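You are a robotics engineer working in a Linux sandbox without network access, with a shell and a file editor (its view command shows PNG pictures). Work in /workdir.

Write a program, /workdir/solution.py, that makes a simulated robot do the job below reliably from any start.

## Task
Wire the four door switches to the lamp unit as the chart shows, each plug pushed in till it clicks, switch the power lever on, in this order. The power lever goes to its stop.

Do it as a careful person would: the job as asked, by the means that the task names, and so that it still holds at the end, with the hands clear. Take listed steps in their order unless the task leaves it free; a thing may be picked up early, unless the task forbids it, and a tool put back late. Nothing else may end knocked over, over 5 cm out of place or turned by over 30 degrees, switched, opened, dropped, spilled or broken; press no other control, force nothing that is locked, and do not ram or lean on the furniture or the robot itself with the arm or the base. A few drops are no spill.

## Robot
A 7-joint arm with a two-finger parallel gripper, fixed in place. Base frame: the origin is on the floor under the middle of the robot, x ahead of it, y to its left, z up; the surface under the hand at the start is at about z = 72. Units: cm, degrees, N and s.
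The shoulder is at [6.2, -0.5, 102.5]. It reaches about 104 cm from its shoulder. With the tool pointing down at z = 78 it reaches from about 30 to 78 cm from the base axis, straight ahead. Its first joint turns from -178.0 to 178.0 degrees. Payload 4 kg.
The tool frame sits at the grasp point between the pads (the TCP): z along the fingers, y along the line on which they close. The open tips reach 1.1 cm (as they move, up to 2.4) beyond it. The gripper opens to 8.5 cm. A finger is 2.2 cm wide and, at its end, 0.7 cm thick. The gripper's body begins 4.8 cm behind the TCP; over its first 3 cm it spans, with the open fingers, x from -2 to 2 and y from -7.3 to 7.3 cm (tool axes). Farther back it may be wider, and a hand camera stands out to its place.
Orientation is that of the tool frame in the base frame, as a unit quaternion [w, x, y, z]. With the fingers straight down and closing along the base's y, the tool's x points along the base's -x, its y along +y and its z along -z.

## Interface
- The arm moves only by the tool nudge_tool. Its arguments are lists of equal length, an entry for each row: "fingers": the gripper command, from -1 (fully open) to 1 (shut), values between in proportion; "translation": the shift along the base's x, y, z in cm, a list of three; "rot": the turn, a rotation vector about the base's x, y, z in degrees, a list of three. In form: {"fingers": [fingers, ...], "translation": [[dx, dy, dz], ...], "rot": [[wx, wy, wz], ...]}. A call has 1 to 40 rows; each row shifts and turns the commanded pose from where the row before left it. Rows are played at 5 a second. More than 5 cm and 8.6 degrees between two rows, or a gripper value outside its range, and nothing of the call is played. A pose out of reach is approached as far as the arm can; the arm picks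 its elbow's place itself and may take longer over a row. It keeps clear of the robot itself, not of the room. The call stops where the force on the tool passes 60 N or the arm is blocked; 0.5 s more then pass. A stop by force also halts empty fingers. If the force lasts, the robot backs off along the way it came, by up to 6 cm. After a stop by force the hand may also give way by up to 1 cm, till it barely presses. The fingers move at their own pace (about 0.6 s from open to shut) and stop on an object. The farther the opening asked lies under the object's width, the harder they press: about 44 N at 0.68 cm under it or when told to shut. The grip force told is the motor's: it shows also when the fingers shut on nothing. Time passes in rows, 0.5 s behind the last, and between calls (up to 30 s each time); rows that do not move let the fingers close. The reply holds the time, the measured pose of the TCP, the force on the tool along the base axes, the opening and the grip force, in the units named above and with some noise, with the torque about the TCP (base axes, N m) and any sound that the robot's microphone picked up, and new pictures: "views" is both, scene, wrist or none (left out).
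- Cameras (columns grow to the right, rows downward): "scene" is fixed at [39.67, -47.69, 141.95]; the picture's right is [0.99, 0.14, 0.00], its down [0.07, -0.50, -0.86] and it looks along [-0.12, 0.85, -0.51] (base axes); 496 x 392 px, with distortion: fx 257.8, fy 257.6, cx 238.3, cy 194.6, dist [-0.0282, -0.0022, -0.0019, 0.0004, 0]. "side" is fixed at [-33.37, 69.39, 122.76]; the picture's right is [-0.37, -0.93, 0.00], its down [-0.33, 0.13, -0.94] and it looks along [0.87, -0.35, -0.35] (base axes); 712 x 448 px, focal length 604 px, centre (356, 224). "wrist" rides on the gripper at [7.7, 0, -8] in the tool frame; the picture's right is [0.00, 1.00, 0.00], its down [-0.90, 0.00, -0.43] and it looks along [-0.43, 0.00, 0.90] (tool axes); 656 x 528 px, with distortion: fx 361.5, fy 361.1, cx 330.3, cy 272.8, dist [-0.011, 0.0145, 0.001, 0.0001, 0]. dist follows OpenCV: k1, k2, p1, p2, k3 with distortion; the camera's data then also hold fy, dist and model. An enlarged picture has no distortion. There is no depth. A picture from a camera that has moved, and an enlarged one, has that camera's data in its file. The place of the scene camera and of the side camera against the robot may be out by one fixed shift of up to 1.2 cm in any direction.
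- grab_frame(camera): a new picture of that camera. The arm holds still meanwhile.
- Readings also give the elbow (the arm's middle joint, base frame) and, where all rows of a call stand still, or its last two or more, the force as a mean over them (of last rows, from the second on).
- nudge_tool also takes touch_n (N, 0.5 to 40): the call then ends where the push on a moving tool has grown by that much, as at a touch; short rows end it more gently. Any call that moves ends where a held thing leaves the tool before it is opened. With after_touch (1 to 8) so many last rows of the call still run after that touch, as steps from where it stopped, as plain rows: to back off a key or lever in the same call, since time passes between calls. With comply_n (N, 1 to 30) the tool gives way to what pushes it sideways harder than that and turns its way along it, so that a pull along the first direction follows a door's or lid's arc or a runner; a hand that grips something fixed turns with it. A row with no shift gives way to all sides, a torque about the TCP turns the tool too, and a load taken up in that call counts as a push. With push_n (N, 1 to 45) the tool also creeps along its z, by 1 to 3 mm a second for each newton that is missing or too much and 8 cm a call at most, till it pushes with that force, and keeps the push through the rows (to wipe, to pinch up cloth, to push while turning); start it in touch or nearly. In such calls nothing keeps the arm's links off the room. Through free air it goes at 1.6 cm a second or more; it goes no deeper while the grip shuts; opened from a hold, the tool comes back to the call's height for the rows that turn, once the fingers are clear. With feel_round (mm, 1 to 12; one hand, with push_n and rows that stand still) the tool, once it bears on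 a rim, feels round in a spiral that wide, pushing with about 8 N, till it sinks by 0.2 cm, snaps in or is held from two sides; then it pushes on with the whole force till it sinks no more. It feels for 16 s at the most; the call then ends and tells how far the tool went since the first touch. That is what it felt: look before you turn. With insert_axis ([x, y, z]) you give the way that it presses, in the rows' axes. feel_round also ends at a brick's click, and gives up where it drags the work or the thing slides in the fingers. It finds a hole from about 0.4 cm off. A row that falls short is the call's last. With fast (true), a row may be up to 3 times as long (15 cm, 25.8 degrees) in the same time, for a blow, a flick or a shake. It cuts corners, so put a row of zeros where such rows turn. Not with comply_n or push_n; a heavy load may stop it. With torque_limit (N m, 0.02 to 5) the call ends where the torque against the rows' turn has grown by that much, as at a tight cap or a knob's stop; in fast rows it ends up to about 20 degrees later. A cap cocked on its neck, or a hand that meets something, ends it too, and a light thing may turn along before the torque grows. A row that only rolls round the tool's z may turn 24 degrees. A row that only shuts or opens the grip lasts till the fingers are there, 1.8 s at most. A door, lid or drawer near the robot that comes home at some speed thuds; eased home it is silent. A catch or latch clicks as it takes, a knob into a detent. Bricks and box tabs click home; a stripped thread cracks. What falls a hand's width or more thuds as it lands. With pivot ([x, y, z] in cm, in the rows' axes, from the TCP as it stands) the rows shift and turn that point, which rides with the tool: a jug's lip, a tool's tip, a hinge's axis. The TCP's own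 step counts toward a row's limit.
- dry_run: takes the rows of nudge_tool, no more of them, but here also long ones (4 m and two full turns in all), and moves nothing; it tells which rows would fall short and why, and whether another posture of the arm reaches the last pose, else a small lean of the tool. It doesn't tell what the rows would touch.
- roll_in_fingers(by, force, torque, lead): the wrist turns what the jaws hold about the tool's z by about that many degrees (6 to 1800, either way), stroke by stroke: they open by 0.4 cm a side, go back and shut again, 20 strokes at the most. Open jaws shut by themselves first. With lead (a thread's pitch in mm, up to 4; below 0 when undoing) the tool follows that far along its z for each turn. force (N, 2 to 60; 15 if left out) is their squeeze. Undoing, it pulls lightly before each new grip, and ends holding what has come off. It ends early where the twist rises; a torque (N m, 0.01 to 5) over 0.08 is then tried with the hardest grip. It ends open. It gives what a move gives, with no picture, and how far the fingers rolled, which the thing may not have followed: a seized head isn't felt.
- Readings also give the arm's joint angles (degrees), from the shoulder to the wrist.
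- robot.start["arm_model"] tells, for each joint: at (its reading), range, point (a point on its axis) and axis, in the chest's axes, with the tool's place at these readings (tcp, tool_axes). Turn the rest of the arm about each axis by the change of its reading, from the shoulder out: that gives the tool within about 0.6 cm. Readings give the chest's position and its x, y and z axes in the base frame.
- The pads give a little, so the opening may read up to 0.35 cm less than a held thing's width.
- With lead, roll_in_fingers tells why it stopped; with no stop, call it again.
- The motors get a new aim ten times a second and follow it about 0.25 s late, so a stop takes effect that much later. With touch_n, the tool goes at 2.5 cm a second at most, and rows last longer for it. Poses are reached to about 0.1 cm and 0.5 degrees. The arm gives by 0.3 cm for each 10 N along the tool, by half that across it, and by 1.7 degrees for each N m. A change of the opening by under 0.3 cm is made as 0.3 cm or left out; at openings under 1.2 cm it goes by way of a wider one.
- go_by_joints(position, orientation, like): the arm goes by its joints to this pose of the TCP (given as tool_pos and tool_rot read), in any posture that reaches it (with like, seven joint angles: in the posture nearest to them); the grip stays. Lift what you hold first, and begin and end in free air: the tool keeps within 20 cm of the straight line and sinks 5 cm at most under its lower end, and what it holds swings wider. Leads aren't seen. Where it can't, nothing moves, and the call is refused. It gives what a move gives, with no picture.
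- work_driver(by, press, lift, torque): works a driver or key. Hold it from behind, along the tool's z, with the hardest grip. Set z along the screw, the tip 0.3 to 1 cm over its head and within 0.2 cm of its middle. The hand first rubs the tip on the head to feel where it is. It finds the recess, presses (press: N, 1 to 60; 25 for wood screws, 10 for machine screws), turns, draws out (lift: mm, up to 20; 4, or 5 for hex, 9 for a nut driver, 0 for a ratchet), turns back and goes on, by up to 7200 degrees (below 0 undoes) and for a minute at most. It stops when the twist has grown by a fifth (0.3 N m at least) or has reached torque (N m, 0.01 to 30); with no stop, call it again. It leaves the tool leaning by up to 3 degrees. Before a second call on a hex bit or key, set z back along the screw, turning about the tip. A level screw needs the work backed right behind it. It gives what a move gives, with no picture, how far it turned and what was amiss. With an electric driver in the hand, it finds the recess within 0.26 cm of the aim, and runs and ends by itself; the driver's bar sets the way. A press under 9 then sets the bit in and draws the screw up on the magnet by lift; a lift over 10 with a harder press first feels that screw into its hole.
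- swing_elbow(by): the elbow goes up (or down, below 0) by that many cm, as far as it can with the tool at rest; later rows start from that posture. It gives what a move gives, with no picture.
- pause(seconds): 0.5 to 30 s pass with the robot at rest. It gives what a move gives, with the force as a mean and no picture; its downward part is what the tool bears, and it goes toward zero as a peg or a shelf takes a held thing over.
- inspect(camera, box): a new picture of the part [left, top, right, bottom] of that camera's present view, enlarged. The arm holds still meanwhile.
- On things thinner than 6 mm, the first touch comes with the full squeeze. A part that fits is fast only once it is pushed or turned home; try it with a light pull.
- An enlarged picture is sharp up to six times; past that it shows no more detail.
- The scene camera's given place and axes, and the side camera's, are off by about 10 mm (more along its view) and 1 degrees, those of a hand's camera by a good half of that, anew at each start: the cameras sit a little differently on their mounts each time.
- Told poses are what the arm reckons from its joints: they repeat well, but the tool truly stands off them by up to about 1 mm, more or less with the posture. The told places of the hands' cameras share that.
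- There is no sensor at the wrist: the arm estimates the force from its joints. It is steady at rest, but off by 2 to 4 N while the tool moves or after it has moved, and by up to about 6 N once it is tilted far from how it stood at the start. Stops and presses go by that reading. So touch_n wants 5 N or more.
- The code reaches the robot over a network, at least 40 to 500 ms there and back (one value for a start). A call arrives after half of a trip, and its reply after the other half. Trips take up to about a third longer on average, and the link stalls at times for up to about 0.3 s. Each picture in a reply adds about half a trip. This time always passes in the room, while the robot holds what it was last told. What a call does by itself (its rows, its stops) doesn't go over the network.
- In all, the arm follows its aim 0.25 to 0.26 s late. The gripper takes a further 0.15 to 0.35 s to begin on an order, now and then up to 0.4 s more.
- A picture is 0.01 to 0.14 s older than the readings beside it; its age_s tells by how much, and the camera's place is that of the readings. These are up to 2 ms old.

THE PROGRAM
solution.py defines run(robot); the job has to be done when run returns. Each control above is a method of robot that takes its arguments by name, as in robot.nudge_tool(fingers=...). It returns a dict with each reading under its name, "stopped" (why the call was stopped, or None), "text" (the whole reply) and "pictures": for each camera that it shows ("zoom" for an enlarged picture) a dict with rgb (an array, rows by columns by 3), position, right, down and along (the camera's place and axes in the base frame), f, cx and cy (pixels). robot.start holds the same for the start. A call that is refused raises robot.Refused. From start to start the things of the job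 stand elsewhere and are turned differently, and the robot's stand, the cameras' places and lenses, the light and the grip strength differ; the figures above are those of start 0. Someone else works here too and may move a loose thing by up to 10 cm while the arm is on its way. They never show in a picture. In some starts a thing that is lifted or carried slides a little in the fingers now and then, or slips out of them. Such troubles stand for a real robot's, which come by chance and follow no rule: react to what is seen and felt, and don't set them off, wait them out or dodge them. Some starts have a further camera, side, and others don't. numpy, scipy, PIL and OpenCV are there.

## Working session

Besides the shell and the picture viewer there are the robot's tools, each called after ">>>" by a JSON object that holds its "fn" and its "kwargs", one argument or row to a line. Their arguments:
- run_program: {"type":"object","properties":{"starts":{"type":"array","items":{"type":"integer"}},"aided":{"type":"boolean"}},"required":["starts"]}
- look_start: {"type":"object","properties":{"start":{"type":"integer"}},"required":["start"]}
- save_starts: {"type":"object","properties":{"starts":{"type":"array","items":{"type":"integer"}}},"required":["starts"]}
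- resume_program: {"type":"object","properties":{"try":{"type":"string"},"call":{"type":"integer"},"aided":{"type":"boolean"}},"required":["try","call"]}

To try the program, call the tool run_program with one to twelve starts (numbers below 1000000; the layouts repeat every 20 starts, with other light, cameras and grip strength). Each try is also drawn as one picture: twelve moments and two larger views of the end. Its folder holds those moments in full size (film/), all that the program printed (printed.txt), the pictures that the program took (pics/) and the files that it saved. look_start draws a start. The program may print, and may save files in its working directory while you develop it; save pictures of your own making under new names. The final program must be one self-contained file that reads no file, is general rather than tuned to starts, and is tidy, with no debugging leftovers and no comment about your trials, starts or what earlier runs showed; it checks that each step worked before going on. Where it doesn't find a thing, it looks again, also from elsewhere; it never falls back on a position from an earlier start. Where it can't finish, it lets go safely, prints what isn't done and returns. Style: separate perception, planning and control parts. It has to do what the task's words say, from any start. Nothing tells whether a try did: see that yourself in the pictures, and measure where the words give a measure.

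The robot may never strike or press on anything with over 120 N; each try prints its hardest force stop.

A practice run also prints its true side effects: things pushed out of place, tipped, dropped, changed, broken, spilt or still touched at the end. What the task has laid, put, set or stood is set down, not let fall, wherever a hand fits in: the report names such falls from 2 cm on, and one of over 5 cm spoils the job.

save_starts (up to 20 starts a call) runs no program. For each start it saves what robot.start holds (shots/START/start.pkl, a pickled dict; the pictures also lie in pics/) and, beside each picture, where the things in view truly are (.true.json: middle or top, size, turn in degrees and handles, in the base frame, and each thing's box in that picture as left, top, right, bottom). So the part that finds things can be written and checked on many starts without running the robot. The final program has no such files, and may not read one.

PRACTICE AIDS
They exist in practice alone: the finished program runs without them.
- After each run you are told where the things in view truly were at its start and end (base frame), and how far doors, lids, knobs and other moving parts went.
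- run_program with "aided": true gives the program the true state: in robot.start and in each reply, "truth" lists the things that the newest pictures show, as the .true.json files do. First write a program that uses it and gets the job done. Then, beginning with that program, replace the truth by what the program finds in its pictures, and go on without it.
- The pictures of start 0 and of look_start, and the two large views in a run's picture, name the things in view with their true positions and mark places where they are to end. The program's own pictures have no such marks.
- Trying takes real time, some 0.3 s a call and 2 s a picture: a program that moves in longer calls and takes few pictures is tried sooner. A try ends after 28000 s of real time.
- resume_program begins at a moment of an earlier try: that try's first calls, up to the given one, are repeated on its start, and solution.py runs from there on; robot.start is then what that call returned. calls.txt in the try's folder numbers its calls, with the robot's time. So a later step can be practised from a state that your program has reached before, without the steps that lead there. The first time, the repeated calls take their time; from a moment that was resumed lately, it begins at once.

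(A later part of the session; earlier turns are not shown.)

```bash
cd /workdir && cat src/p4_plan.py
```

```text
# ======================================================================================
# Planning
# ======================================================================================

TRAVEL_Z = 15.0         # the TCP's height at which the empty hand clears all on the bench
CARRY_Z = 3.5           # a carried plug's height
HURDLE_Z = 8.0          # its height over the cords that hang from the sockets
LANE_Y = -6.5           # where plugs are carried along the fronts of the boxes
READY_Y = -8.5          # where a plug is looked at before it goes in
LEG = 15.0              # from a loose plug to the bend in its lead
ARC, FOLLOW = 0.35, 0.6
PAD_SETBACK = 0.45      # the pads' middle lies this far behind the middle of a plug's body
PINCH_OPENING = 1.7
ROLLS = (0, 8, -8, 14, -14, 20, -20)
PINCH_LEANS = sorted(product((0, 8, -8, 15, -15, 22, -22, 28), (0, 8, -8), (0, 22, -22)),      # pitch, roll, skew
                     key=lambda lean: np.abs(lean) @ (1.0, 2.2, 0.6))
WRIST_REACH = (25.6, 70.5)
YAW_LIMIT = 168.0


class Joints:
    """A model of the arm's joints, which the robot always moves as little as it can."""
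    ELBOW = 3
    ELBOW_BOUNDS = np.array([-4.5, -999.0, 100.0])      # it stays ahead of the robot's body and above the bench

    def __init__(self, start):
        model, chest, origin = start["arm_model"], np.array(start["chest axes"]), np.array(start["chest position"])
        self.zero, self.limits = np.array(model["at"]), np.array(model["range"])
        self.points, self.tcp = model["point"] @ chest + origin, model["tcp"] @ chest + origin
        self.axes, self.tool_axes = model["axis"] @ chest, (model["tool_axes"] @ chest).T

    def place(self, postures):
        """For each posture: the TCP, the tool's axes, and the joints' points and axes."""
        turn, shift = np.tile(np.eye(3), (len(postures), 1, 1)), np.zeros((len(postures), 3))
        points, axes = [], []
        for point, axis, angles in zip(self.points, self.axes, np.radians(postures - self.zero).T):
            points.append(turn @ point + shift)
            axes.append(turn @ axis)
            turn = turn @ Rot.from_rotvec(np.outer(angles, axis)).as_matrix()
            shift = points[-1] - turn @ point
        return turn @ self.tcp + shift, turn @ self.tool_axes, np.stack(points, 1), np.stack(axes, 1)

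    def approach(self, postures, pos, rot, steps):
        """The postures moved towards a pose of the base frame, and the room left to their limits in degrees."""
        for _ in range(steps):
            tcp, tool, points, axes = self.place(postures)
            miss = np.c_[(pos - tcp) / 30, (rot * Rot.from_matrix(tool).inv()).as_rotvec()]
            effect = np.concatenate([np.cross(axes, tcp[:, None] - points) / 30, axes], -1)
            change = (effect @ np.linalg.solve(effect.transpose(0, 2, 1) @ effect + 1e-4 * np.eye(6), miss[..., None]))
            postures = postures + np.degrees(change[..., 0] / np.maximum(1, 2 * norm(change[..., 0]))[:, None])
        room = np.minimum(postures - self.limits[:, 0], self.limits[:, 1] - postures)
        lost = (norm(miss) > 0.03) | (room[:, self.ELBOW] < 0.5)
        room[:, self.ELBOW] = 2 * (points[:, self.ELBOW] - self.ELBOW_BOUNDS).min(1)
        return postures, np.where(lost, -np.inf, room.min(1))

    def leeway(self, postures, frame, way):
        """For each posture, the least room to the limits while the tool follows the way."""
        least = np.inf
        for pose in way:
            postures, room = self.approach(postures, frame.outer(pose.pos), frame.rot * pose.rot, 3)
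            least = np.minimum(least, room)
        return least

    def postures(self, frame, pose):
        """A spread of postures that put the tool at the pose."""
        seeds = np.random.default_rng(0).uniform(*self.limits.T, (400, 7))
        target = frame.outer(pose.pos), frame.rot * pose.rot
        postures, room = self.approach(wrap(self.approach(seeds, *target, 30)[0]), *target, 1)
        return postures[room > 5]


def way_through(start, path, step, turn):
    """Poses from the start through the path, at most that many cm and degrees apart."""
    way = [start]
    for goal in path:
        angles = np.array([[pose.yaw, pose.pitch, pose.roll] for pose in (way[-1], goal)])
        count = int(max(norm(goal.pos - way[-1].pos) / step, norm(angles[1] - angles[0]) / turn)) + 1
        way += [Pose(pos, *angle) for pos, angle in
                zip(np.linspace(way[-1].pos, goal.pos, count + 1)[1:], np.linspace(*angles, count + 1)[1:])]
    return way


def overhead(start, goal):
    """The path up, over and down from one pose to another."""
    return [pose.at_height(max(pose.pos[2], TRAVEL_Z)) for pose in (start, goal)] + [goal]


def reach_margin(station, pose):
    """By how many cm the wrist is neither too near the shoulder nor too far from it."""
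    distance = norm(station.frame.outer(pose.outer(vec(0, 0, -TOOL_LENGTH))) - SHOULDER)
    return min(distance - WRIST_REACH[0], WRIST_REACH[1] - distance)


def looking_at(station, target, distance, yaw=0.0, pitch=0.0):
    """The pose from which the hand camera looks at the target, leaning more if the arm is too short."""
    for lean in np.arange(pitch, 46.0, 5.0):
        pose = Pose(np.zeros(3), yaw, lean)
        pose = replace(pose, pos=target - pose.outer(CAMERA_PLACE + distance * CAMERA_AXIS))
        if reach_margin(station, pose) > 1.0:
            break
    return pose


def calibration_poses(station):
    """Frontal views of each box first, then slanted ones, then one of both boxes."""
    fronts = [box.origin + SOCKET_Z * UP for box in sorted(station.boxes.values(), key=lambda b: b.origin[0])]
    poses = [looking_at(station, front, 23, 0, 10) for front in fronts]
    poses += [looking_at(station, fronts[side], 23, yaw, pitch)
              for side, yaw, pitch in ((1, -40, 30), (1, 40, 0), (0, 40, 30), (0, -40, 0))]
    return poses + [looking_at(station, np.mean(fronts, 0), 31, 0, 10)]


def overview_targets(station):
    left, right = station.row_span()
    return [vec(left + 3, -8), vec(right - 4, -8), vec(left - 5, 11), vec(right + 4, 11),
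            vec((left + right) / 2, -8), vec((left + right) / 2, 15)]


def wiring_order(wiring, scene, station):
    """Leads in front of the boxes come first, so that later ones lie on top; then the shorter run."""
    def rank(colour):
        behind = any(plug.pos[1] > 0 for plug in scene.plugs[colour][:2])
        return behind, norm(np.subtract(*[station.socket(*place) for place in wiring[colour].items()]))

    return sorted(wiring, key=rank)


def choices(plugs, places, station, crowded):
    """The plugs in the order of choice, each with the (box, index) that it should go to.

    The plug on the sockets' side leads, so that the other one is not twisted off its flat side.
    It goes to the far socket and draws the other after it, but only along a free lane.
    """
    def travel(plug, place):
        return abs(station.socket(*place)[0] - plug.pos[0])

    def socket_for(plug):
        nearest, *_, farthest = sorted(2 * places, key=lambda place: travel(plug, place))
        return nearest if crowded or (plug.pos[1] > -4 and not station.in_front(plug.pos)) else farthest

    if len(plugs) == len(places) == 2:
        rightwards = ahead(np.mean([plug.yaw for plug in plugs]) - 90)
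        pairs = zip(sorted(plugs, key=lambda plug: plug.pos @ rightwards),
                    sorted(places, key=lambda place: station.socket(*place)[0]))
        plugs = [plug for plug, _ in sorted(pairs, key=lambda pair: -travel(*pair))]
    return [(plug, socket_for(plug)) for plug in plugs]


def hand_points(opening):
    """Points on the surface of the fingers, the gripper's body, the wrist and the camera (tool frame)."""
    outline = finger_outline(opening)
    levels = np.arange(outline[0, 3], outline[-1, 3], -0.4)
    half, outer = (np.interp(-levels, -outline[:, 3], outline[:, column]) for column in (0, 2))
    points = [np.stack([x * half, y * outer, levels], -1) for x, y in product((-1, 0, 1), (-1, -0.5, 0, 0.5, 1))]
    circle = ahead(np.arange(0, 360, 30))
    points += [circle * (3.9 if z > -13 else 4.9) + z * UP for z in np.arange(-7.8, -36, -2.0)]
    points += [corners((x, -2, -10.5), (x + 2, 2, -5.8)) for x in (3.7, 5.7, 7.7)]
    return np.concatenate(points + [corners((-6.5, -2, -13), (-4, 2, -8))])


def box_distance(points, low, high):
    """Signed distance from points to a box with these corners, in as many dimensions as the points have."""
    size = points.shape[-1]
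    beyond = np.maximum(low[:size] - points, points - high[:size])
    return norm(np.maximum(beyond, 0)) + np.minimum(beyond.max(-1), 0)


def plug_distance(points, middle, yaw):
    """Distance on the table from points to the axis of a lying plug."""
    offset, axis = (points - middle)[..., :2], ahead(yaw)[..., :2]
    return norm(offset - np.clip((offset * axis).sum(-1), -BODY[1] / 2, BODY[1] / 2 + 0.6)[..., None] * axis)


class Room:
    """What the hand must keep clear of while it handles one lead: boxes, clutter and the other leads."""
    LOW_CLUTTER = 4.6       # height taken for clutter near the boxes; farther back it is taken as tall
    TALL_FROM_Y = 18.0

    def __init__(self, station, scene, filled, colour, places):
        self.station, self.scene, self.colour, self.places = station, scene, colour, places
        self.boxes = station.solids()
        sockets = [station.socket(*place) for place in filled]
        self.solids = self.boxes + [(at - vec(0.8, 4.5, SOCKET_Z), at + vec(0.8, 0, 0.7)) for at in sockets]
        self.wired = [at[0] for at in sockets]
        self.wired_by_others = [at[0] for at, owner in zip(sockets, filled.values()) if owner != colour]
        self.anchor = next((at - (BOOT_END + BODY[1] / 2) * ahead(0)       # where its cord leaves a plug that is in
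                            for at, owner in zip(sockets, filled.values()) if owner == colour), None)
        tall = scene.sheet.points[..., 1] > self.TALL_FROM_Y
        self.low, self.tall = (scene.sheet.distances(scene.clutter * part > 0.5) for part in (~tall, tall))

    @cached_property
    def foreign(self):
        """Distances to the other leads."""
        sheet = self.scene.sheet
        seen = mosaic(self.scene.views, sheet, lambda v: v.sample(other_leads(v, self.colour), sheet.points + 0.3 * UP))
        return sheet.distances(seen > 0.3)

    @staticmethod
    def from_cords(points, sockets_x):
        """Distance on the table from the strip in which the cords of these sockets hang."""
        if not sockets_x:
            return np.full(points.shape[:-1], 99.0)
        return box_distance(points[..., :2], vec(min(sockets_x), -14), vec(max(sockets_x), 0))

    def clearance(self, pose, opening):
        points = pose.outer(hand_points(opening))
        low, tall = (self.scene.sheet.read(distances, points, 99.0) for distances in (self.low, self.tall))
        gaps = [box_distance(points, *solid) for solid in self.solids]
        gaps += [np.maximum(low, points[:, 2] - self.LOW_CLUTTER), np.maximum(tall, points[:, 2] - 28)]
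        return np.min(gaps)

    def in_the_way(self, plug):
        """Whether a plug in front of the boxes lies too near the hanging cords or a wall."""
        return self.station.in_front(plug.pos) and (self.from_cords(plug.pos, self.wired_by_others) < 4.5
                                                    or plan_grasp(self, plug) is None)

    def snags(self, points):
        """Which of the points on the table lie by a cord that hangs from a socket."""
        return (self.from_cords(points, self.wired_by_others) < 4) & (self.scene.sheet.read(self.foreign, points, 99.0) < 1.8)

    def allows(self, pose, opening, margin=0.35):
        return (abs(pose.yaw) <= YAW_LIMIT and reach_margin(self.station, pose) > 0
                and reach_margin(self.station, pose.at_height(TRAVEL_Z)) > -1
                and self.clearance(pose, opening) > margin)

    def trouble(self, middles, yaws, neighbours):
        """Roughly by how many cm plugs lying like this would miss being easy to pick up."""
        def around(half, back, front):
            return np.stack([middles + (x * ahead(yaws - 90) + y * ahead(yaws))[..., :2]
                             for x, y in product((-half, 0, half), (back, front))])

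        def worst(gaps, wanted):
            return np.maximum(wanted - gaps.min(0), 0)

        hand, fingers, read = around(4.6, -2.5, 1.5), around(2.0, -1.3, 0.8), self.scene.sheet.read
        radius = norm(middles - 4 * ahead(yaws)[..., :2] - self.station.frame.inner(SHOULDER)[:2])
        return (np.maximum(radius - 65, 0) + np.maximum(27 - radius, 0)
                + np.maximum(np.abs(wrap(yaws)) - 115, 0) / 15
                + 3 * np.maximum(self.station.edge + 4 - middles[..., 1], 0)
                + worst(np.min([box_distance(hand, *solid) for solid in self.solids], 0), 1.8)
                + worst(read(np.minimum(self.low, self.tall - 3), fingers), 2.5)
                + worst(read(self.foreign, fingers, 99.0), 1.2)
                + 0.4 * worst(self.from_cords(fingers, self.wired_by_others), 5.0)
                + sum(1.5 * worst(plug_distance(fingers, *neighbour), 2.2) for neighbour in neighbours))


@dataclass(frozen=True)
class Grasp:
    pose: Pose
    opening: float


def fingers_on(point, yaw, pitch, tip_height, roll=0.0, opening=0.0):
    """The pose whose axis runs through the point, with the fingertips' lowest edge at that height."""
    pose, half = Pose(np.zeros(3), yaw, pitch, roll), vec(1.0, opening / 2 + 0.7)
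    lowest = pose.outer(corners(-half, half) + fingertip_reach(BODY[0]) * UP)[:, 2].min()
    axis = pose.outer(UP)
    return replace(pose, pos=point + axis * (tip_height - lowest - point[2]) / axis[2])


def grasp_of(plug, pitch, roll, opening, tip_height=0.15):
    """Leaning fingers take a plug by its top edge on one side and low down on the other, and leave it unturned."""
    point = plug.along(-PAD_SETBACK) + abs(roll) / 90 * UP
    return Grasp(fingers_on(point, plug.yaw, pitch, tip_height - abs(roll) / 200, roll, opening), opening)


def fingers_clear(pose, opening, plugs):
    """Whether the fingertips come down beside all of these plugs."""
    tips = pose.outer([(x, side * (opening / 2 + y), fingertip_reach(opening) - 0.5)
                       for x, y, side in product((-1.1, 0, 1.1), (0, 0.8), (-1, 1))])
    return all(plug_distance(tips, plug.pos, plug.yaw).min() > BODY[0] / 2 + 0.1 for plug in plugs)


def plan_grasp(room, plug, rolls=ROLLS):
    """A grasp from which the plug can go straight into a socket, leaning away from a wall if need be; or None."""
    for roll, pitch, opening in product(rolls, (10, 15, 5, 20, 25, 0, 30), (3.0, 2.3)):
        grasp = grasp_of(plug, pitch, roll, opening)
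        hold = Hold.of(grasp.pose, plug)
        if ((opening < 2.5 or abs(roll) < 10) and fingers_clear(grasp.pose, opening, room.scene.others(plug))
                and room.allows(grasp.pose, opening)
                and all(reach_margin(room.station, before_socket(room.station, place, hold, 1.0)) > 0
                        for place in room.places)):
            return grasp
    return None


def plan_pinch(room, point, yaw):
    """A pose for pinching the cord that runs through the point along that yaw, or None."""
    plugs = [plug for plugs in room.scene.plugs.values() for plug in plugs]
    headings = sorted((wrap(yaw), wrap(yaw + 180)), key=abs)
    for (pitch, roll, skew), heading in product(PINCH_LEANS, headings):
        lowest = point * FLAT + CORD_RADIUS * UP + np.clip(pitch / 25, -0.8, 0.8) * ahead(heading + skew)
        pose = fingers_on(lowest, heading + skew, pitch, 0.0, roll, 2 * CORD_RADIUS)
        if room.allows(pose, PINCH_OPENING, 0.5) and fingers_clear(pose, PINCH_OPENING, plugs):
            return pose
    return None


def trailed(chain, pulls, solids):
    """Where a chain of points ends up when its first point is pulled straight by each of these shifts."""
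    lengths = norm(np.diff(chain, axis=0))
    points = np.repeat(chain[:, None], len(pulls), 1)
    for share in np.linspace(0, 1, 17)[1:]:
        points[0] = chain[0] + share * pulls
        for index, length in enumerate(lengths, 1):
            link = points[index] - points[index - 1]
            moved = points[index - 1] + link * np.minimum(1, length / (norm(link) + 1e-9))[:, None]
            for low, high in solids:
                exits = np.c_[low[:2] - 0.5 - moved, high[:2] + 0.5 - moved]
                inside = np.flatnonzero((exits[:, :2] < 0).all(1) & (exits[:, 2:] > 0).all(1))
                way = np.abs(exits[inside]).argmin(1)
                moved[inside, way % 2] += exits[inside, way]
            points[index] = moved
    return points


def dragged_plug(plug, cord, pulls, solids):
    """Middles and yaws of a plug after its cord, given from the plug outwards, is pulled at the far end."""
    chain = np.concatenate([cord[:0:-3], [plug.along(-BOOT_END), plug.along(1.2)]])[:, :2]
    hitch, tail = trailed(chain, pulls, solids)[-2:]
    yaws = yaw_of(tail - hitch)
    return hitch + BOOT_END * ahead(yaws)[:, :2], yaws


@dataclass(frozen=True)
class Drag:
    point: np.ndarray       # on the cord
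    yaw: float              # of the cord there
    pull: np.ndarray

    def path(self, pinch):
        lifted = pinch.moved(1.8 * UP)
        return [lifted, lifted.moved(self.pull), pinch.moved(self.pull + 0.6 * UP)]


def plan_drag(room, aim, plug, cord, partner, tried):
    """The pull on the cord that best frees the plug for the aim's room. The cord ends in a lying plug or a socket."""
    ways = np.array([length * ahead(yaw) for length in (4, 6, 9, 12, 16, 21) for yaw in range(0, 360, 20)])
    footprints, shares = room.boxes[::2], np.linspace(0.1, 1, 14)[:, None, None]
    standing = [(other.pos[:2], other.yaw) for other in room.scene.others(plug) if other is not partner]
    options = []
    for index in range(4, min(len(cord) - 2, 56), 3):
        point, yaw = cord[index], yaw_of(cord[index + 2] - cord[index - 2])
        pose = plan_pinch(room, point, yaw)
        if pose is None:
            continue
        crowding = max(2.2 - room.scene.sheet.read(room.foreign, point[None], 99.0)[0], 0)
        run = norm(np.diff(cord[:index + 1], axis=0)).sum()
        middles, yaws = dragged_plug(plug, cord[:index + 1], ways[:, :2], footprints)
        cost = 0.04 * norm(ways) + 0.06 * run + 1.5 * sum(norm(point - earlier) < 2.5 for earlier in tried)
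        cost += 4 * crowding + 0.03 * norm(middles - vec(np.mean(room.station.row_span()), -10)[:2])
        cost += 8 * room.snags(point + shares * ways).any(0) + 99 * (norm(middles - plug.pos[:2]) < 1.5)
        cost += 3 * room.snags(plug.pos[:2] + shares * (middles - plug.pos[:2])).any(0)
        for start in [point, plug.pos] + ([] if partner is None else [partner.pos]):
            cost += 8 * (room.scene.sheet.read(room.low, start + shares * (point + ways - start), 99.0) < 1.5).any(0)
        cost += room.station.beyond_row(point[0] + ways[:, 0], 7.0)
        beside = []
        if partner is not None:
            beside = [dragged_plug(partner, cord[index:][::-1], ways[:, :2], footprints)]
            cost += 0.25 * aim.trouble(*beside[0], [])
        if room.anchor is not None:
            cost += 99 * (norm((point + ways - room.anchor) * FLAT) > CORD_LENGTH - run)
        cost += aim.trouble(middles, yaws, standing + beside) + 99 * (point[1] + ways[:, 1] < room.station.edge + 2)
        options += [(value, pose, Drag(point, yaw, way)) for value, way in zip(cost, ways) if value < 60]
    for _, pose, drag in sorted(options, key=lambda option: option[0])[:400]:
        lifted, *rest = drag.path(pose)
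        if all(room.allows(step, 0.5, 0.5) for step in way_through(lifted, rest, 2.5, 90)[::-1]):
            return drag
    return None


@dataclass(frozen=True)
class Hold:
    """How a plug sits in the hand: its middle in the tool frame, and the tool's lean at which it is level."""
    offset: np.ndarray
    pitch: float
    roll: float

    @classmethod
    def of(cls, pose, plug):
        return cls(pose.inner(plug.pos) * vec(1, 0, 1), pose.pitch - plug.pitch, pose.roll - plug.roll)

    def plug_at(self, pose):
        return Plug(pose.outer(self.offset), pose.yaw, pose.pitch - self.pitch, pose.roll - self.roll)

    def pose_for(self, middle, yaw, tilt=0.0, upright=False):
        pose = Pose(np.zeros(3), yaw, self.pitch + tilt, 0.0 if upright else self.roll)
        return replace(pose, pos=middle - pose.outer(self.offset))


def before_socket(station, place, hold, gap):
    """The pose that puts the held plug's nose this far in front of a socket."""
    yaw = station.boxes[place[0]].yaw
    return hold.pose_for(station.socket(*place) - (NOSE_TIP + gap) * ahead(yaw), yaw)


def way_round(station, start, goal, lane, towing):
    """Points on the table that lead round the boxes to a goal in front; widely, if a second plug is in tow."""
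    left, right = station.row_span()
    x, y = start[:2]
    stops = [(x, y)]
    if y > -4 and not station.in_front(start):
        end, outward = (left, -1) if x < (left + right) / 2 else (right, 1)
        if left - 2 < x < right + 2 and y > BOX_SIZE[1]:
            stops.append((end + 5 * outward, BOX_SIZE[1] + 4))
        stops.append((end + 8 * outward, station.edge + 4.5) if towing else (end + 5.5 * outward, -7.0))
    x, y = stops[-1]
    if abs(goal[0] - x) > 10:
        stops += [(x + share * (goal[0] - x), lane) for share in (0.3, 0.8)]
    stops = np.array([vec(*stop) for stop in stops] + [goal * FLAT])
    return stops[np.r_[True, norm(np.diff(stops, axis=0)) > 1.0]]


def carrying(room, hold, point, yaws, lift=0.0):
    """The pose that holds the plug over a point, at the first of the yaws in reach and over what is wired."""
    height = max(lift, CARRY_Z + (HURDLE_Z - CARRY_Z) * ramp(room.from_cords(point, room.wired), 9.0, 4.0))
    poses = (hold.pose_for(point + z * UP, yaw, tilt, upright=True)
             for z, yaw, tilt in product(np.arange(height, 15.0, 1.5), yaws, (0, -6, 6, -12, 12, -20, -28)))
    return next((pose for pose in poses if reach_margin(room.station, pose) > 0 and room.clearance(pose, BODY[0]) > 1.4),
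                hold.pose_for(point + HURDLE_Z * UP, yaws[-1], upright=True))


def carry_route(room, hold, plug, goal, goal_yaw):
    """Poses that carry a plug without folding its cord: up and over where it has to come back along it."""
    off_the_wall = plug.pos + (plug.roll + hold.roll) / 6 * ahead(plug.yaw - 90)
    lane = LANE_Y if room.station.in_front(plug.pos) else READY_Y - 3
    stops = way_round(room.station, off_the_wall, goal, lane, room.anchor is None)
    points = np.concatenate([stops[:1]] + [np.linspace(start, end, int(norm(end - start) / 2.5) + 2)[1:]
                                           for start, end in zip(stops, stops[1:])])
    bend, route = plug.along(-LEG) * FLAT, [carrying(room, hold, stops[0], [plug.yaw])]
    for point in points[1:]:
        leg = point - bend
        bend = point - leg * min(1.0, LEG / norm(leg))
        lift = ARC * np.sqrt(max(LEG ** 2 - norm(leg) ** 2, 0.0))
        if room.anchor is not None:
            lift = min(lift, np.sqrt(max((CORD_LENGTH - 8) ** 2 - norm(point - room.anchor) ** 2, 0.0)))
        last = route[-1].yaw
        outward = goal_yaw + np.degrees(np.arcsin(np.sin(np.radians(yaw_of(leg) - goal_yaw)))) * min(1.0, norm(leg) / LEG) * FOLLOW
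        route.append(carrying(room, hold, point, np.linspace(np.clip(outward, last - 22, last + 22), last, 3), lift))
    return route + [carrying(room, hold, stops[-1], [goal_yaw])]


def route_to_socket(room, hold, plug, place):
    """The route along the lane to the front of a socket."""
    goal = vec(room.station.socket(*place)[0], READY_Y)
    return carry_route(room, hold, plug, goal, room.station.boxes[place[0]].yaw)


def approach_to(station, place, hold, start):
    """The path from the end of the route to just before the socket."""
    ready = before_socket(station, place, hold, 1.0)
    over = ready.at_height(max(start.pos[2], ready.pos[2] + 2))
    return [start.at_height(over.pos[2]), over, ready]


def spots_to_lay(room, plug, distance, avoid=()):
    """Free places with yaws for laying a held plug down about that far away, the best first.

    They differ from the lies to avoid, as the way its cord runs decides on which face a plug comes to rest.
    """
    left, right = room.station.row_span()
    x, y, yaws = (grid.ravel() for grid in np.meshgrid(np.arange(left - 10, right + 9, 1.5), np.arange(-14.5, -5, 1.5),
                                                       np.arange(-100, 101, 25)))
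    spots = np.stack([x, y, 0 * x], -1)
    cost = room.trouble(spots[:, :2], yaws, [(other.pos[:2], other.yaw) for other in room.scene.others(plug)])
    cost += 0.1 * np.abs(norm((spots - plug.pos) * FLAT) - distance) + 0.004 * np.abs(yaws - plug.yaw)
    for lie in avoid:
        cost += 5 * ramp(norm((spots - lie.pos) * FLAT) + np.abs(yaws - lie.yaw) / 7, 18.0, 4.0)
    if room.anchor is not None:
        span = norm((spots - BOOT_END * ahead(yaws) - room.anchor) * FLAT)
        cost += 99 * (span > CORD_LENGTH - 4) + 0.2 * np.maximum(span - 24, 0) + 0.01 * np.abs(yaws)
    return [(spots[index], yaws[index]) for index in np.argsort(cost)[:300]]


def tipped(room, hold, spot, yaw, side):
    """The pose that sets a plug down tipped halfway over to that side, or None if the hand has no room for it."""
    pose = fingers_on(spot + UP, yaw, hold.pitch, 0.1, 45 * side, 2.3)
    return pose if room.allows(pose, 2.3, 0.6) and reach_margin(room.station, pose) > 2 else None
```

```bash
cd /workdir && cat src/p5_arm.py
```

```text
# ======================================================================================
# Control: the arm
# ======================================================================================

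OPEN, SHUT = 8.5, 0.0


class Arm:
    """Moves the tool through poses of the bench frame and takes its pictures."""

    def __init__(self, robot):
        self.robot, self.station = robot, None
        self.reading = robot.start
        self.opening = OPEN
        self.last_shot = self.shot()
        self.joints = Joints(robot.start)
        self.popped = False             # whether a plug was heard to come out of its socket

    @property
    def tool_rot(self):
        return Rot.from_quat(np.roll(self.reading["tool_rot"], -1))

    @property
    def pose(self):
        frame = self.station.frame
        yaw, roll, pitch = (frame.rot.inv() * self.tool_rot * FINGERS_DOWN.inv()).as_euler("ZYX", degrees=True)
        return Pose(frame.inner(self.reading["tool_pos"]), yaw, pitch, roll)

    @property
    def width(self):
        return self.reading["grip_width"]

    @property
    def force(self):
        return self.station.frame.rot.inv().apply(self.reading.get("mean force", self.reading["ft_force"]))

    @property
    def stopped(self):
        return bool(self.reading["stopped"])

    def heard(self, sound):
        return any(sound in line for line in self.reading["text"].splitlines() if line.startswith("heard"))

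    def is_at(self, pose, within=0.5):
        return norm(self.pose.pos - pose.pos) < within and (pose.rot * self.pose.rot.inv()).magnitude() < 0.05

    def shot(self, picture=None):
        picture = self.reading["pictures"]["wrist"] if picture is None else picture
        return Shot(picture, np.array(self.reading["tool_pos"], float), self.tool_rot, self.width)

    def rows(self, path, step, turn=7.2):
        """Rows of (shift, turn) in the base frame that lead from the present pose through the path."""
        way, to_base = way_through(self.pose, path, step, turn), self.station.frame.rot
        return [(to_base.apply(b.pos - a.pos), to_base.apply((b.rot * a.rot.inv()).as_rotvec(degrees=True)))
                for a, b in zip(way, way[1:])]

    def play(self, rows, **options):
        for first in range(0, len(rows), 40):
            shifts, turns = np.transpose(rows[first:first + 40], (1, 0, 2)).tolist()
            self.reading = self.robot.nudge_tool(fingers=[1 - 2 * self.opening / OPEN] * len(shifts),
                                                 translation=shifts, rot=turns, **options)
            self.popped |= self.heard("pop")
            if self.stopped or "out of reach" in self.reading["text"]:
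                break

    def move(self, *path, step=4.0, **options):
        self.play(self.rows(path, step), **options)

    def shift(self, by, step, **options):
        """Shift the commanded pose, whatever load the tool is under."""
        count = int(norm(by) / step) + 1
        self.play([(self.station.frame.rot.apply(by) / count, np.zeros(3))] * count, **options)

    def push(self, way, length, force):
        """Push along a way until the force has grown by that much, and ease off; tells whether it clicked."""
        start = self.pose.pos
        self.shift(length * way, 0.15, touch_n=force)
        clicked = self.heard("snap")
        unspent = length - (self.pose.pos - start) @ way
        if not self.stopped and unspent > 0.6:
            self.shift((0.4 - unspent) * way, 0.3)
        return clicked

    def rest(self, rows=1, **options):
        self.play([(np.zeros(3), np.zeros(3))] * rows, **options)

    def settle(self, pose):
        """Close in on a pose. The corrections are damped, as the joints overshoot on tiny steps."""
        self.move(pose, step=1.0)
        for _ in range(2):
            if not self.is_at(pose, 0.06):
                self.play([(0.6 * shift, 0.6 * turn) for shift, turn in self.rows([pose], 1.0)])

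    def grip(self, opening):
        self.opening = opening
        self.rest(3)

    def look(self):
        self.rest(views="wrist")
        self.last_shot = self.shot()
        return View(self.last_shot, self.station)

    def look_closely(self, point_in_tool, zoom):
        """An enlarged view around a point that rides with the tool."""
        shot = self.last_shot
        view = View(shot, self.station)
        pixel = view.project(self.station.frame.inner(shot.tool_pos + shot.tool_rot.apply(point_in_tool)))
        half = view.size / zoom / 2
        pixel = np.clip(pixel, half, view.size - half)
        reply = self.robot.inspect(camera="wrist", box=[int(edge) for edge in (*(pixel - half), *(pixel + half))])
        return View(self.shot(reply["pictures"]["zoom"]), self.station)

    def can_follow(self, path):
        """Whether the robot says that it can go over to the path and along it from its present posture."""
        path = path[::1 + len(path) // 26] + path[-1:]
        shifts, turns = np.transpose(self.rows(overhead(self.pose, path[0]) + path, 99.0, 90.0), (1, 0, 2)).tolist()
        try:
            return "would fall short" not in self.robot.dry_run(fingers=[0] * len(shifts), translation=shifts, rot=turns)
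        except self.robot.Refused:
            return True

    def prepare(self, path):
        """Change the arm's posture if its joints could not follow the path; tells whether they can now."""
        def leeway(postures, start):
            return self.joints.leeway(postures, frame, way_through(start, overhead(start, path[0]) + path, 5.0, 15.0))

        frame, angles = self.station.frame, np.array([self.reading["joint angles"]], float)
        present = leeway(angles, self.pose)[0] if self.can_follow(path) else -np.inf
        if present > 10:
            return True
        home = Pose(vec(frame.inner(SHOULDER)[0], self.station.edge + 8, 36))
        postures = self.joints.postures(frame, home)
        room = leeway(postures, home)
        merit = np.minimum(room, 30) - 0.03 * norm(postures - angles)
        better = [postures[index] for index in np.argsort(-merit) if room[index] > max(present + 4, 0)]
        if better:
            self.move(self.pose.at_height(max(self.pose.pos[2], TRAVEL_Z)), step=3.0)
            self.move(home)
        taken = []
        for posture in better[:40]:
            if len(taken) < 3 and all(norm(posture - other) > 60 for other in taken) and self.take_posture(home, posture):
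                if self.can_follow(path):
                    return True
                taken.append(posture)
        return self.can_follow(path)

    def take_posture(self, pose, angles):
        frame = self.station.frame
        try:
            self.reading = self.robot.go_by_joints(
                position=frame.outer(pose.pos).tolist(), like=angles.tolist(),
                orientation=np.roll((frame.rot * pose.rot).as_quat(), 1).tolist())
        except self.robot.Refused:
            return False
        return True

    def travel(self, goal, opening=OPEN, then=()):
        """Take the empty hand up, over and down to a pose, ready for the path to follow; tells whether it is."""
        if not self.prepare([goal, *then]) and then:
            return False
        raised, *rest = overhead(self.pose, goal)
        if not self.is_at(raised):
            self.move(raised, step=3.0)
        self.opening = opening
        self.move(*rest)
        return self.is_at(goal)
```

```bash
cd /workdir && cat src/p6_job.py; cat /tmp/t.py; ls dev runs | head -80
```

```text
# ======================================================================================
# Control: the job
# ======================================================================================

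class Job:
    AIMS = ((0, 0), (0, 0.25), (0.25, -0.1), (-0.25, -0.1))     # sideways and up, to find a hole

    def __init__(self, robot):
        self.arm = Arm(robot)
        self.scene = None
        self.wiring = None
        self.filled = {}                # (box, index) -> colour
        self.last_seen = {}             # colour -> where its loose plugs last lay
        self.on_side = {colour: [] for colour in COLOURS}       # where its plugs were found on their sides
        self.switched_on = False

    @property
    def station(self):
        return self.arm.station

    def room(self, colour, planned=()):
        """The room for handling a lead, as it is or as it will be once the planned leads are in."""
        filled = {place: other for other in planned for place in self.wiring[other].items()}
        return Room(self.station, self.scene, {**filled, **self.filled}, colour, self.open_places(colour))

    def view_from(self, pose):
        self.arm.travel(pose)
        return self.arm.look()

    def open_places(self, colour):
        return [place for place in self.wiring[colour].items() if place not in self.filled]

    # ---- finding out where things are

    def find_station(self):
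        start = self.arm.robot.start
        frame = find_bench([self.arm.last_shot] + [self.arm.shot(picture) for picture in start["pictures"].values()])
        if frame is None:
            raise GiveUp("the bench was not found")
        self.arm.station = Station(frame)
        boxes = {}
        for x, y, z in ((0, 8, 36), (0, 14, 28), (-18, 10, 32), (18, 10, 32), (-32, 6, 36), (32, 6, 36)):
            boxes.update(find_boxes(self.view_from(Pose(vec(x, y, z)))))
            if len(boxes) == 2:
                self.arm.station = centred_on_lamp(Station(frame, boxes))
                return
        raise GiveUp("the lamp unit and the door switches were not found")

    def measure_sockets(self):
        """Calibrate on the sockets; returns the writing over each of them."""
        survey = self.arm.last_shot
        for _ in range(2):
            shots = [self.view_from(pose).shot for pose in calibration_poses(self.station)]
            self.arm.station, misfit = calibrate(self.station, shots + [survey])
            if misfit < 0.08:
                names = sorted(self.station.boxes, key=lambda name: self.station.boxes[name].origin[0])
                return {name: socket_labels(View(shot, self.station), name) for name, shot in zip(names, shots)}
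        raise GiveUp("the sockets could not be measured")

    def read_wiring(self, labels):
        middle = np.mean(self.station.row_span())
        for shift, distance in ((0, 52), (-12, 54), (12, 54), (0, 44), (-24, 54), (24, 54)):
            view = self.view_from(looking_at(self.station, vec(middle + shift, 34, 16), distance, 0, 40))
            self.wiring = read_chart(view, labels)
            if self.wiring:
                return
        raise GiveUp("the chart could not be read")

    def overview(self, target):
        self.scene.add(self.view_from(looking_at(self.station, target, 34, 0, -10)))

    def survey_table(self):
        self.scene = Scene.empty(self.station)
        for target in overview_targets(self.station)[:4]:
            self.overview(target)
        self.note_plugs()

    def note_plugs(self):
        self.last_seen.update({colour: np.mean([plug.pos for plug in plugs[:2]], 0)
                               for colour, plugs in self.scene.plugs.items() if plugs})

    def loose_plugs(self, colour):
        """The plugs of that colour on the table, leaving out what is really a plug in its socket."""
        def in_socket(plug):
            sockets = [self.station.socket(*place) for place, owner in self.filled.items() if owner == colour]
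            return any(norm(np.cross(socket - 1.3 * vec(0, 1) - view.pos, plug.pos - view.pos))
                       < 1.5 * norm(plug.pos - view.pos) for socket in sockets for view in self.scene.views)

        plugs = [plug for plug in self.scene.plugs[colour] if not in_socket(plug)]
        return plugs[:len(self.open_places(colour))]

    def search(self, colour):
        """Look afresh for the lead's loose plugs, from one place after another until all are seen."""
        self.scene = self.scene.renewed()
        near = self.last_seen.get(colour, np.zeros(3))
        for target in sorted(overview_targets(self.station), key=lambda target: norm(target - near)):
            self.overview(target)
            plugs = self.loose_plugs(colour)
            if len(plugs) == len(self.open_places(colour)) and plugs[-1].match > 0.5:
                break
        self.note_plugs()
        return plugs

    # ---- handling a lead

    def lower_onto(self, pose):
        """Bring the fingertips down to a pose, gently for the last part; tells how far above it they stopped."""
        self.arm.move(pose.moved(6 * UP), step=3.0)
        self.arm.move(pose.moved(1.6 * UP), step=1.0, touch_n=12)
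        if not self.arm.stopped:
            self.arm.move(pose, step=0.25, touch_n=7)
        return self.arm.pose.pos[2] - pose.pos[2]

    def let_go(self, opening):
        self.arm.grip(opening)
        self.arm.move(self.arm.pose.at_height(TRAVEL_Z), step=2.0)

    def pick(self, room, plug, grasp, path):
        """Grip a lying plug after a close look, ready for the path to follow. Returns the hold, or None."""
        arm, pitch, roll = self.arm, grasp.pose.pitch, grasp.pose.roll
        if not arm.travel(grasp.pose.at_height(TRAVEL_Z), grasp.opening, [grasp.pose, *path]):
            return None
        view = arm.look()
        seen = refine_plug(view, room.colour, plug)
        if seen.match < 0.6 or norm(seen.pos - plug.pos) > 1.2:
            return None
        grasp = grasp_of(seen, pitch, roll, grasp.opening)
        if between_fingers(view, room.colour, grasp.pose, grasp.opening):
            grasp = grasp_of(seen, pitch, roll, grasp.opening, tip_height=0.5 - abs(roll) / 80)
        if room.clearance(grasp.pose, grasp.opening) < 0.1:
            return None
        if self.lower_onto(grasp.pose) < 0.5:
            if arm.stopped:
                arm.shift(0.15 * UP, 0.2)
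            arm.grip(SHUT)
            if BODY[2] - 0.15 < arm.width < BODY[0] + 0.25:
                return Hold.of(arm.pose, seen)
        self.let_go(grasp.opening)
        return None

    @property
    def holding(self):
        return self.arm.width > BODY[2] - 0.3

    def carry(self, route):
        """Tells whether the held plug came all the way. Where its cord snags, the hand gives way."""
        arm = self.arm
        arm.move(*route, step=2.0, touch_n=14)
        if arm.stopped:
            nearest = np.argmin([norm(pose.pos - arm.pose.pos) for pose in route])
            arm.move(route[max(nearest - 1, 0)], step=1.0, touch_n=14)
        return arm.is_at(route[-1])

    def checked_hold(self, room, hold, place):
        """The hold as a close look shows it, or None if the plug cannot go into the socket from it."""
        pose = self.arm.pose
        seen = self.holding and held_plug(self.arm.look_closely(hold.offset, 2.6), room.colour, hold.plug_at(pose))
        if not seen:
            return None
        hold = Hold.of(pose, seen)
        home = before_socket(self.station, place, hold, -NOSE[1])
        return hold if reach_margin(self.station, home) > -1 and room.clearance(home, BODY[0]) > 0.05 else None

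    def put_down(self, colour, hold):
        arm = self.arm
        plug = hold.plug_at(arm.pose)
        if self.holding:
            low = hold.pose_for(plug.pos * FLAT + BODY[2] / 2 * UP, plug.yaw, min(plug.pitch, 0) / 2, upright=True)
            arm.move(low.moved(1.5 * UP), step=1.0, touch_n=12)
            arm.move(low, step=0.3, touch_n=7)
        self.let_go(3.0)
        self.last_seen[colour] = plug.pos

    def lay_aside(self, room, hold, aim, distance):
        """Lay the held plug down about that far away, where it will be easy to pick up in the aim's room."""
        if self.holding:
            plug = hold.plug_at(self.arm.pose)
            spot = spots_to_lay(aim, plug, distance)[0]
            self.carry(carry_route(room, hold, plug, *spot))
        self.put_down(room.colour, hold)

    def turn_over(self, room, hold):
        """Lay a plug that has been gripped on its side down elsewhere, and tip it towards a flat face."""
        arm, lies = self.arm, self.on_side[room.colour]
        plug = hold.plug_at(arm.pose)
        lies.append(plug)
        spot, yaw = spots_to_lay(room, plug, 6.0, lies)[0]
        if self.carry(carry_route(room, hold, plug, spot, yaw)):
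            for side in (1, -1) if len(lies) % 2 else (-1, 1):
                release = tipped(room, hold, spot, yaw, side)
                if release and arm.can_follow([release]):
                    arm.move(release.moved(2.5 * UP), step=1.0, touch_n=12)
                    arm.move(release, step=0.25, touch_n=7)
                    arm.grip(2.3)
                    arm.move(arm.pose.moved(arm.pose.rot.apply(-3 * UP)), step=0.5)
                    self.let_go(2.3)
                    self.last_seen[room.colour] = spot
                    return
        self.put_down(room.colour, hold)

    def insert(self, place, hold):
        """Feel for the socket with the held plug and push it home; tells whether it clicked."""
        arm, yaw = self.arm, self.station.boxes[place[0]].yaw
        for sideways, up in self.AIMS:
            ready = before_socket(self.station, place, hold, 0.5).moved(sideways * ahead(yaw - 90) + up * UP)
            arm.settle(ready)
            arm.shift(2.2 * ahead(yaw), 0.12, touch_n=11)
            entered = (arm.pose.pos - ready.pos) @ ahead(yaw) > 0.83
            if arm.heard("snap") or (entered and self.holding and arm.push(ahead(yaw), 4.0, 32)):
                return True
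            arm.shift(-((arm.pose.pos - ready.pos) @ ahead(yaw) + 0.2) * ahead(yaw), 0.2)
            if not self.holding:
                break
        return False

    def press_from_behind(self, place):
        """Push on the back of a plug that is part way in, the fingers astride its boot; tells whether it clicked."""
        arm, socket, yaw = self.arm, self.station.socket(*place), self.station.boxes[place[0]].yaw
        behind = fingers_on(socket - (NOSE_TIP + BODY[1] / 2 + 1.1) * ahead(yaw), yaw, 5, SOCKET_Z - 0.9)
        if not arm.travel(behind.at_height(TRAVEL_Z), 2.6, [behind]):
            return False
        self.lower_onto(behind)
        arm.grip(1.0)
        arm.shift(1.5 * ahead(yaw), 0.15, touch_n=8)
        clicked = arm.heard("snap") or arm.push(ahead(yaw), 4.5, 38)
        arm.shift(-0.4 * ahead(yaw), 0.2)
        self.let_go(2.6)
        return clicked

    def plug_in(self, room, plug, place, grasp):
        """Pick a plug up and push it home; tells whether it clicked in."""
        arm, hold = self.arm, Hold.of(grasp.pose, plug)
        route = route_to_socket(room, hold, plug, place)
        hold = self.pick(room, plug, grasp, route + approach_to(self.station, place, hold, route[-1]))
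        if hold is None:
            return False
        if arm.width < BODY[0] - 0.09:
            self.turn_over(room, hold)
            return False
        route = route_to_socket(room, hold, hold.plug_at(arm.pose), place)
        for _ in range(2):
            checked = self.carry(route) and self.checked_hold(room, hold, place)
            if not checked:
                break
            hold, approach = checked, approach_to(self.station, place, checked, arm.pose)
            arm.move(*approach, step=1.0, touch_n=14)
            clicked = self.insert(place, hold)
            if clicked or not self.holding:
                self.let_go(2.8)
                self.filled[place] = room.colour
                return clicked
            route = [*approach[::-1], route[-1]]
        self.lay_aside(room, hold, room, 4.0)
        return False

    def move_aside(self, room, aim, plug, grasp):
        """Pick a plug up and lay it down where it suits the aim's room, drawing the rest of its lead along."""
        spot = spots_to_lay(aim, plug, 15.0)[0]
        hold = self.pick(room, plug, grasp, carry_route(room, Hold.of(grasp.pose, plug), plug, *spot))
        if hold is not None:
            self.lay_aside(room, hold, aim, 15.0)

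    def drag(self, room, drag):
        """Pinch the cord, pull it along just over the table and let it go."""
        arm, pose = self.arm, plan_pinch(room, drag.point, drag.yaw)
        if not arm.travel(pose.at_height(TRAVEL_Z), PINCH_OPENING, [pose, *drag.path(pose)]):
            return
        view = arm.look()
        found = locate_cord(view, room.colour, drag.point, drag.yaw)
        pose = found and plan_pinch(room, *found)
        if not pose or between_fingers(view, room.colour, pose, PINCH_OPENING):
            return
        arm.move(pose.at_height(TRAVEL_Z))
        if self.lower_onto(pose.moved(-0.2 * UP)) < 0.7:
            arm.shift(0.12 * UP, 0.2)
            arm.grip(SHUT)
            if 0.08 < arm.width < 0.6:
                arm.move(*drag.path(arm.pose), step=1.2)
        self.let_go(PINCH_OPENING)

    def free(self, colour, plug, plugs, tried, planned=()):
        """Pull on the cord so that the plug comes to lie where it can be picked up; tells whether there was a way."""
        partner = next((other for other in plugs if other is not plug), None)
        self.overview(plug.along(-8) * FLAT)
        room, aim = self.room(colour), self.room(colour, planned)
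        cord = trace_cord(self.scene.cord(colour), self.scene.sheet, plug.along(-BOOT_END), plug.yaw + 180)
        drag = plan_drag(room, aim, plug, cord, partner, tried)
        if drag is not None:
            tried.append(drag.point)
            self.drag(room, drag)
            self.last_seen[colour] = plug.pos + drag.pull / 2
        return drag is not None

    def make_way(self, colour, planned):
        """Bring a lead's plugs out from where the planned leads will hang over them."""
        tried, plugs = [], self.loose_plugs(colour)
        for attempt in range(4):
            room, aim = self.room(colour), self.room(colour, planned)
            awkward = [plug for plug in plugs if aim.in_the_way(plug)]
            if not awkward:
                return
            grasps = ((plug, plan_grasp(room, plug)) for plug in awkward + (plugs if attempt == 0 else []))
            movable = next(((plug, grasp) for plug, grasp in grasps if grasp), None)
            if movable:
                self.move_aside(room, aim, *movable)
            else:
                self.free(colour, awkward[0], plugs, tried, planned)
            plugs = self.search(colour)

    def wire(self, colour):
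        tried, failures, baffled = [], [], 0
        for _ in range(8):
            if self.arm.popped:
                self.check_sockets()
            places = self.open_places(colour)
            if not places or baffled > 1:
                return
            plugs = self.search(colour)
            if not plugs:
                return
            room = self.room(colour)
            options = [(plug, place, plan_grasp(room, plug))
                       for plug, place in choices(plugs, places, self.station, len(room.wired_by_others) > 2)]
            plug, place, grasp = next((option for option in options if option[2]), options[0])
            if grasp is None or sum(norm(plug.pos - failure) < 1.0 for failure in failures) > 1:
                baffled += not any(self.free(colour, option[0], plugs, tried) for option in options)
                failures = []
            elif self.plug_in(room, plug, place, grasp):
                slack = self.last_seen[colour] - self.station.socket(*place)
                self.last_seen[colour] = self.station.socket(*place) + slack * min(1.0, CORD_LENGTH / norm(slack))
            elif place in self.filled:
                self.check_sockets()
            else:
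                failures.append(plug.pos)

    def check_sockets(self):
        """Look at every plug that should be in, press home those that stand out and strike off those that are gone."""
        self.arm.popped = False
        for name, box in self.station.boxes.items():
            doubtful = [place for place in self.filled if place[0] == name]
            for turn, pitch in ((0, -10), (30, 0), (-30, 0)):
                if not doubtful:
                    break
                view = self.view_from(looking_at(self.station, box.outer(vec(0, -2, SOCKET_Z)), 24, box.yaw + turn, pitch))
                for place in list(doubtful):
                    depth, showing = seated_depth(view, self.filled[place], self.station.socket(*place), box.yaw)
                    if showing > 0.45 and (depth < 0.3 or (depth < 1.1 and self.press_from_behind(place))):
                        doubtful.remove(place)
            for place in doubtful:
                self.last_seen[self.filled.pop(place)] = self.station.socket(*place)

    # ---- the lever

    def switch_on(self):
        arm = self.arm
        start = Pose(LEVER_PIVOT + vec(-3.4, 0, 4.0))
        for _ in range(3):
            arm.travel(start.at_height(TRAVEL_Z), SHUT, [start, start.moved(vec(3.3, 0))])
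            arm.move(start, step=0.5, touch_n=7)
            arm.shift(vec(3.3, 0), 0.1, touch_n=9)
            arm.shift(vec(-1.0, 0), 0.3)
            lean = lever_lean(self.view_from(looking_at(self.station, LEVER_PIVOT + 2.3 * UP, 22, 0, -15)))
            if lean is not None and lean > 0.5:
                self.switched_on = True
                return

    def withdraw(self):
        """Set down whatever is held and take the hand up."""
        if self.station is None:
            return
        if self.arm.opening == SHUT and self.arm.width > 0.1:
            self.arm.move(self.arm.pose.at_height(3.0), step=0.5, touch_n=7)
        self.let_go(3.0)

    def unwired(self):
        return [colour for colour in COLOURS if self.wiring is None or self.open_places(colour)]

    def run(self):
        self.find_station()
        self.read_wiring(self.measure_sockets())
        self.survey_table()
        order = wiring_order(self.wiring, self.scene, self.station)
        for rank, colour in enumerate(order[1:], 1):
            self.make_way(colour, order[:rank])
        for _ in range(3):
            for colour in order:
                self.wire(colour)
            self.check_sockets()
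            if not self.unwired():
                self.switch_on()
                return


def run(robot):
    job = Job(robot)
    try:
        job.run()
    except (GiveUp, robot.Refused) as reason:
        print("Stopped:", reason)
        job.withdraw()
    for colour in job.unwired():
        print(f"Not done: the {colour} lead is not plugged in at both ends.")
    if not job.switched_on:
        print("Not done: the power is not switched on.")
import sys; sys.path.insert(0,'/workdir/dev')
from replay import *
for run in ('028_start54','028_start53'):
    st=station(run,7); L=lambda i:shot(pickle.load(open(f'/workdir/runs/{run}/c{i:03d}.pkl','rb'))[0])
    shots=[L(i) for i in (7,9,11,16,18,21,23,5)]
    for batch, slack in ((shots[:2], 1.9), (shots, 1.0), (shots, 0.3)):
        sightings = []
        for (k,view), name in product(enumerate([View(s, st) for s in batch]), st.boxes):
            holes = find_sockets(view, st.boxes[name], slack)
            if holes and slack>1.5: print(run,slack,k,name,{i:(st.boxes[name].inner(p)-vec(SOCKET_X[i],0,SOCKET_Z))[[0,2]] for i,p in holes.items()})
            if len(holes) >= (2 if slack < 1.5 else 4):
                sightings.append((view.shot, name, {index: view.project(point) for index, point in holes.items()}))
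        if not sightings: break
        st,m=adjust(st,sightings); print(' ->',[(n,len(h)) for _,n,h in sightings],m,st.mount,st.frame,st.boxes['door'])
dev:
a.png
b.png
build.sh
debug.py
e1.py
e2.py
e3.py
ed.py
exp.py
g1.py
g2.py
geo.py
head.py
held.pkl
held.py
kin.py
lay.py
lib.py
m0.png
m1.png
m2.png
m3.png
m4.png
mont.py
ov.py
pics.py
push.py
replay.py
show.py
side.py
sts.pkl
summ.py
t1.py
t10.py
t11.py
t2.py
t3.py
t4.py
t5.py
t6.py
t7.py
t8.py
t9.py
truth.py
var.json
x0.npy

runs:
002_start0
003_start0
004_start0
005_start0
006_start0
007_start21
007_start22
007_start23
007_start24
007_start25
007_start26
007_start27
007_start28
007_start29
007_start30
007_start33
007_start39
008_start29
009_start26
010_start26
011_start26
012_start26
013_start26
014_start21
014_start26
015_start21
015_start40
016_start21
017_start21
018_start21
019_start42
```

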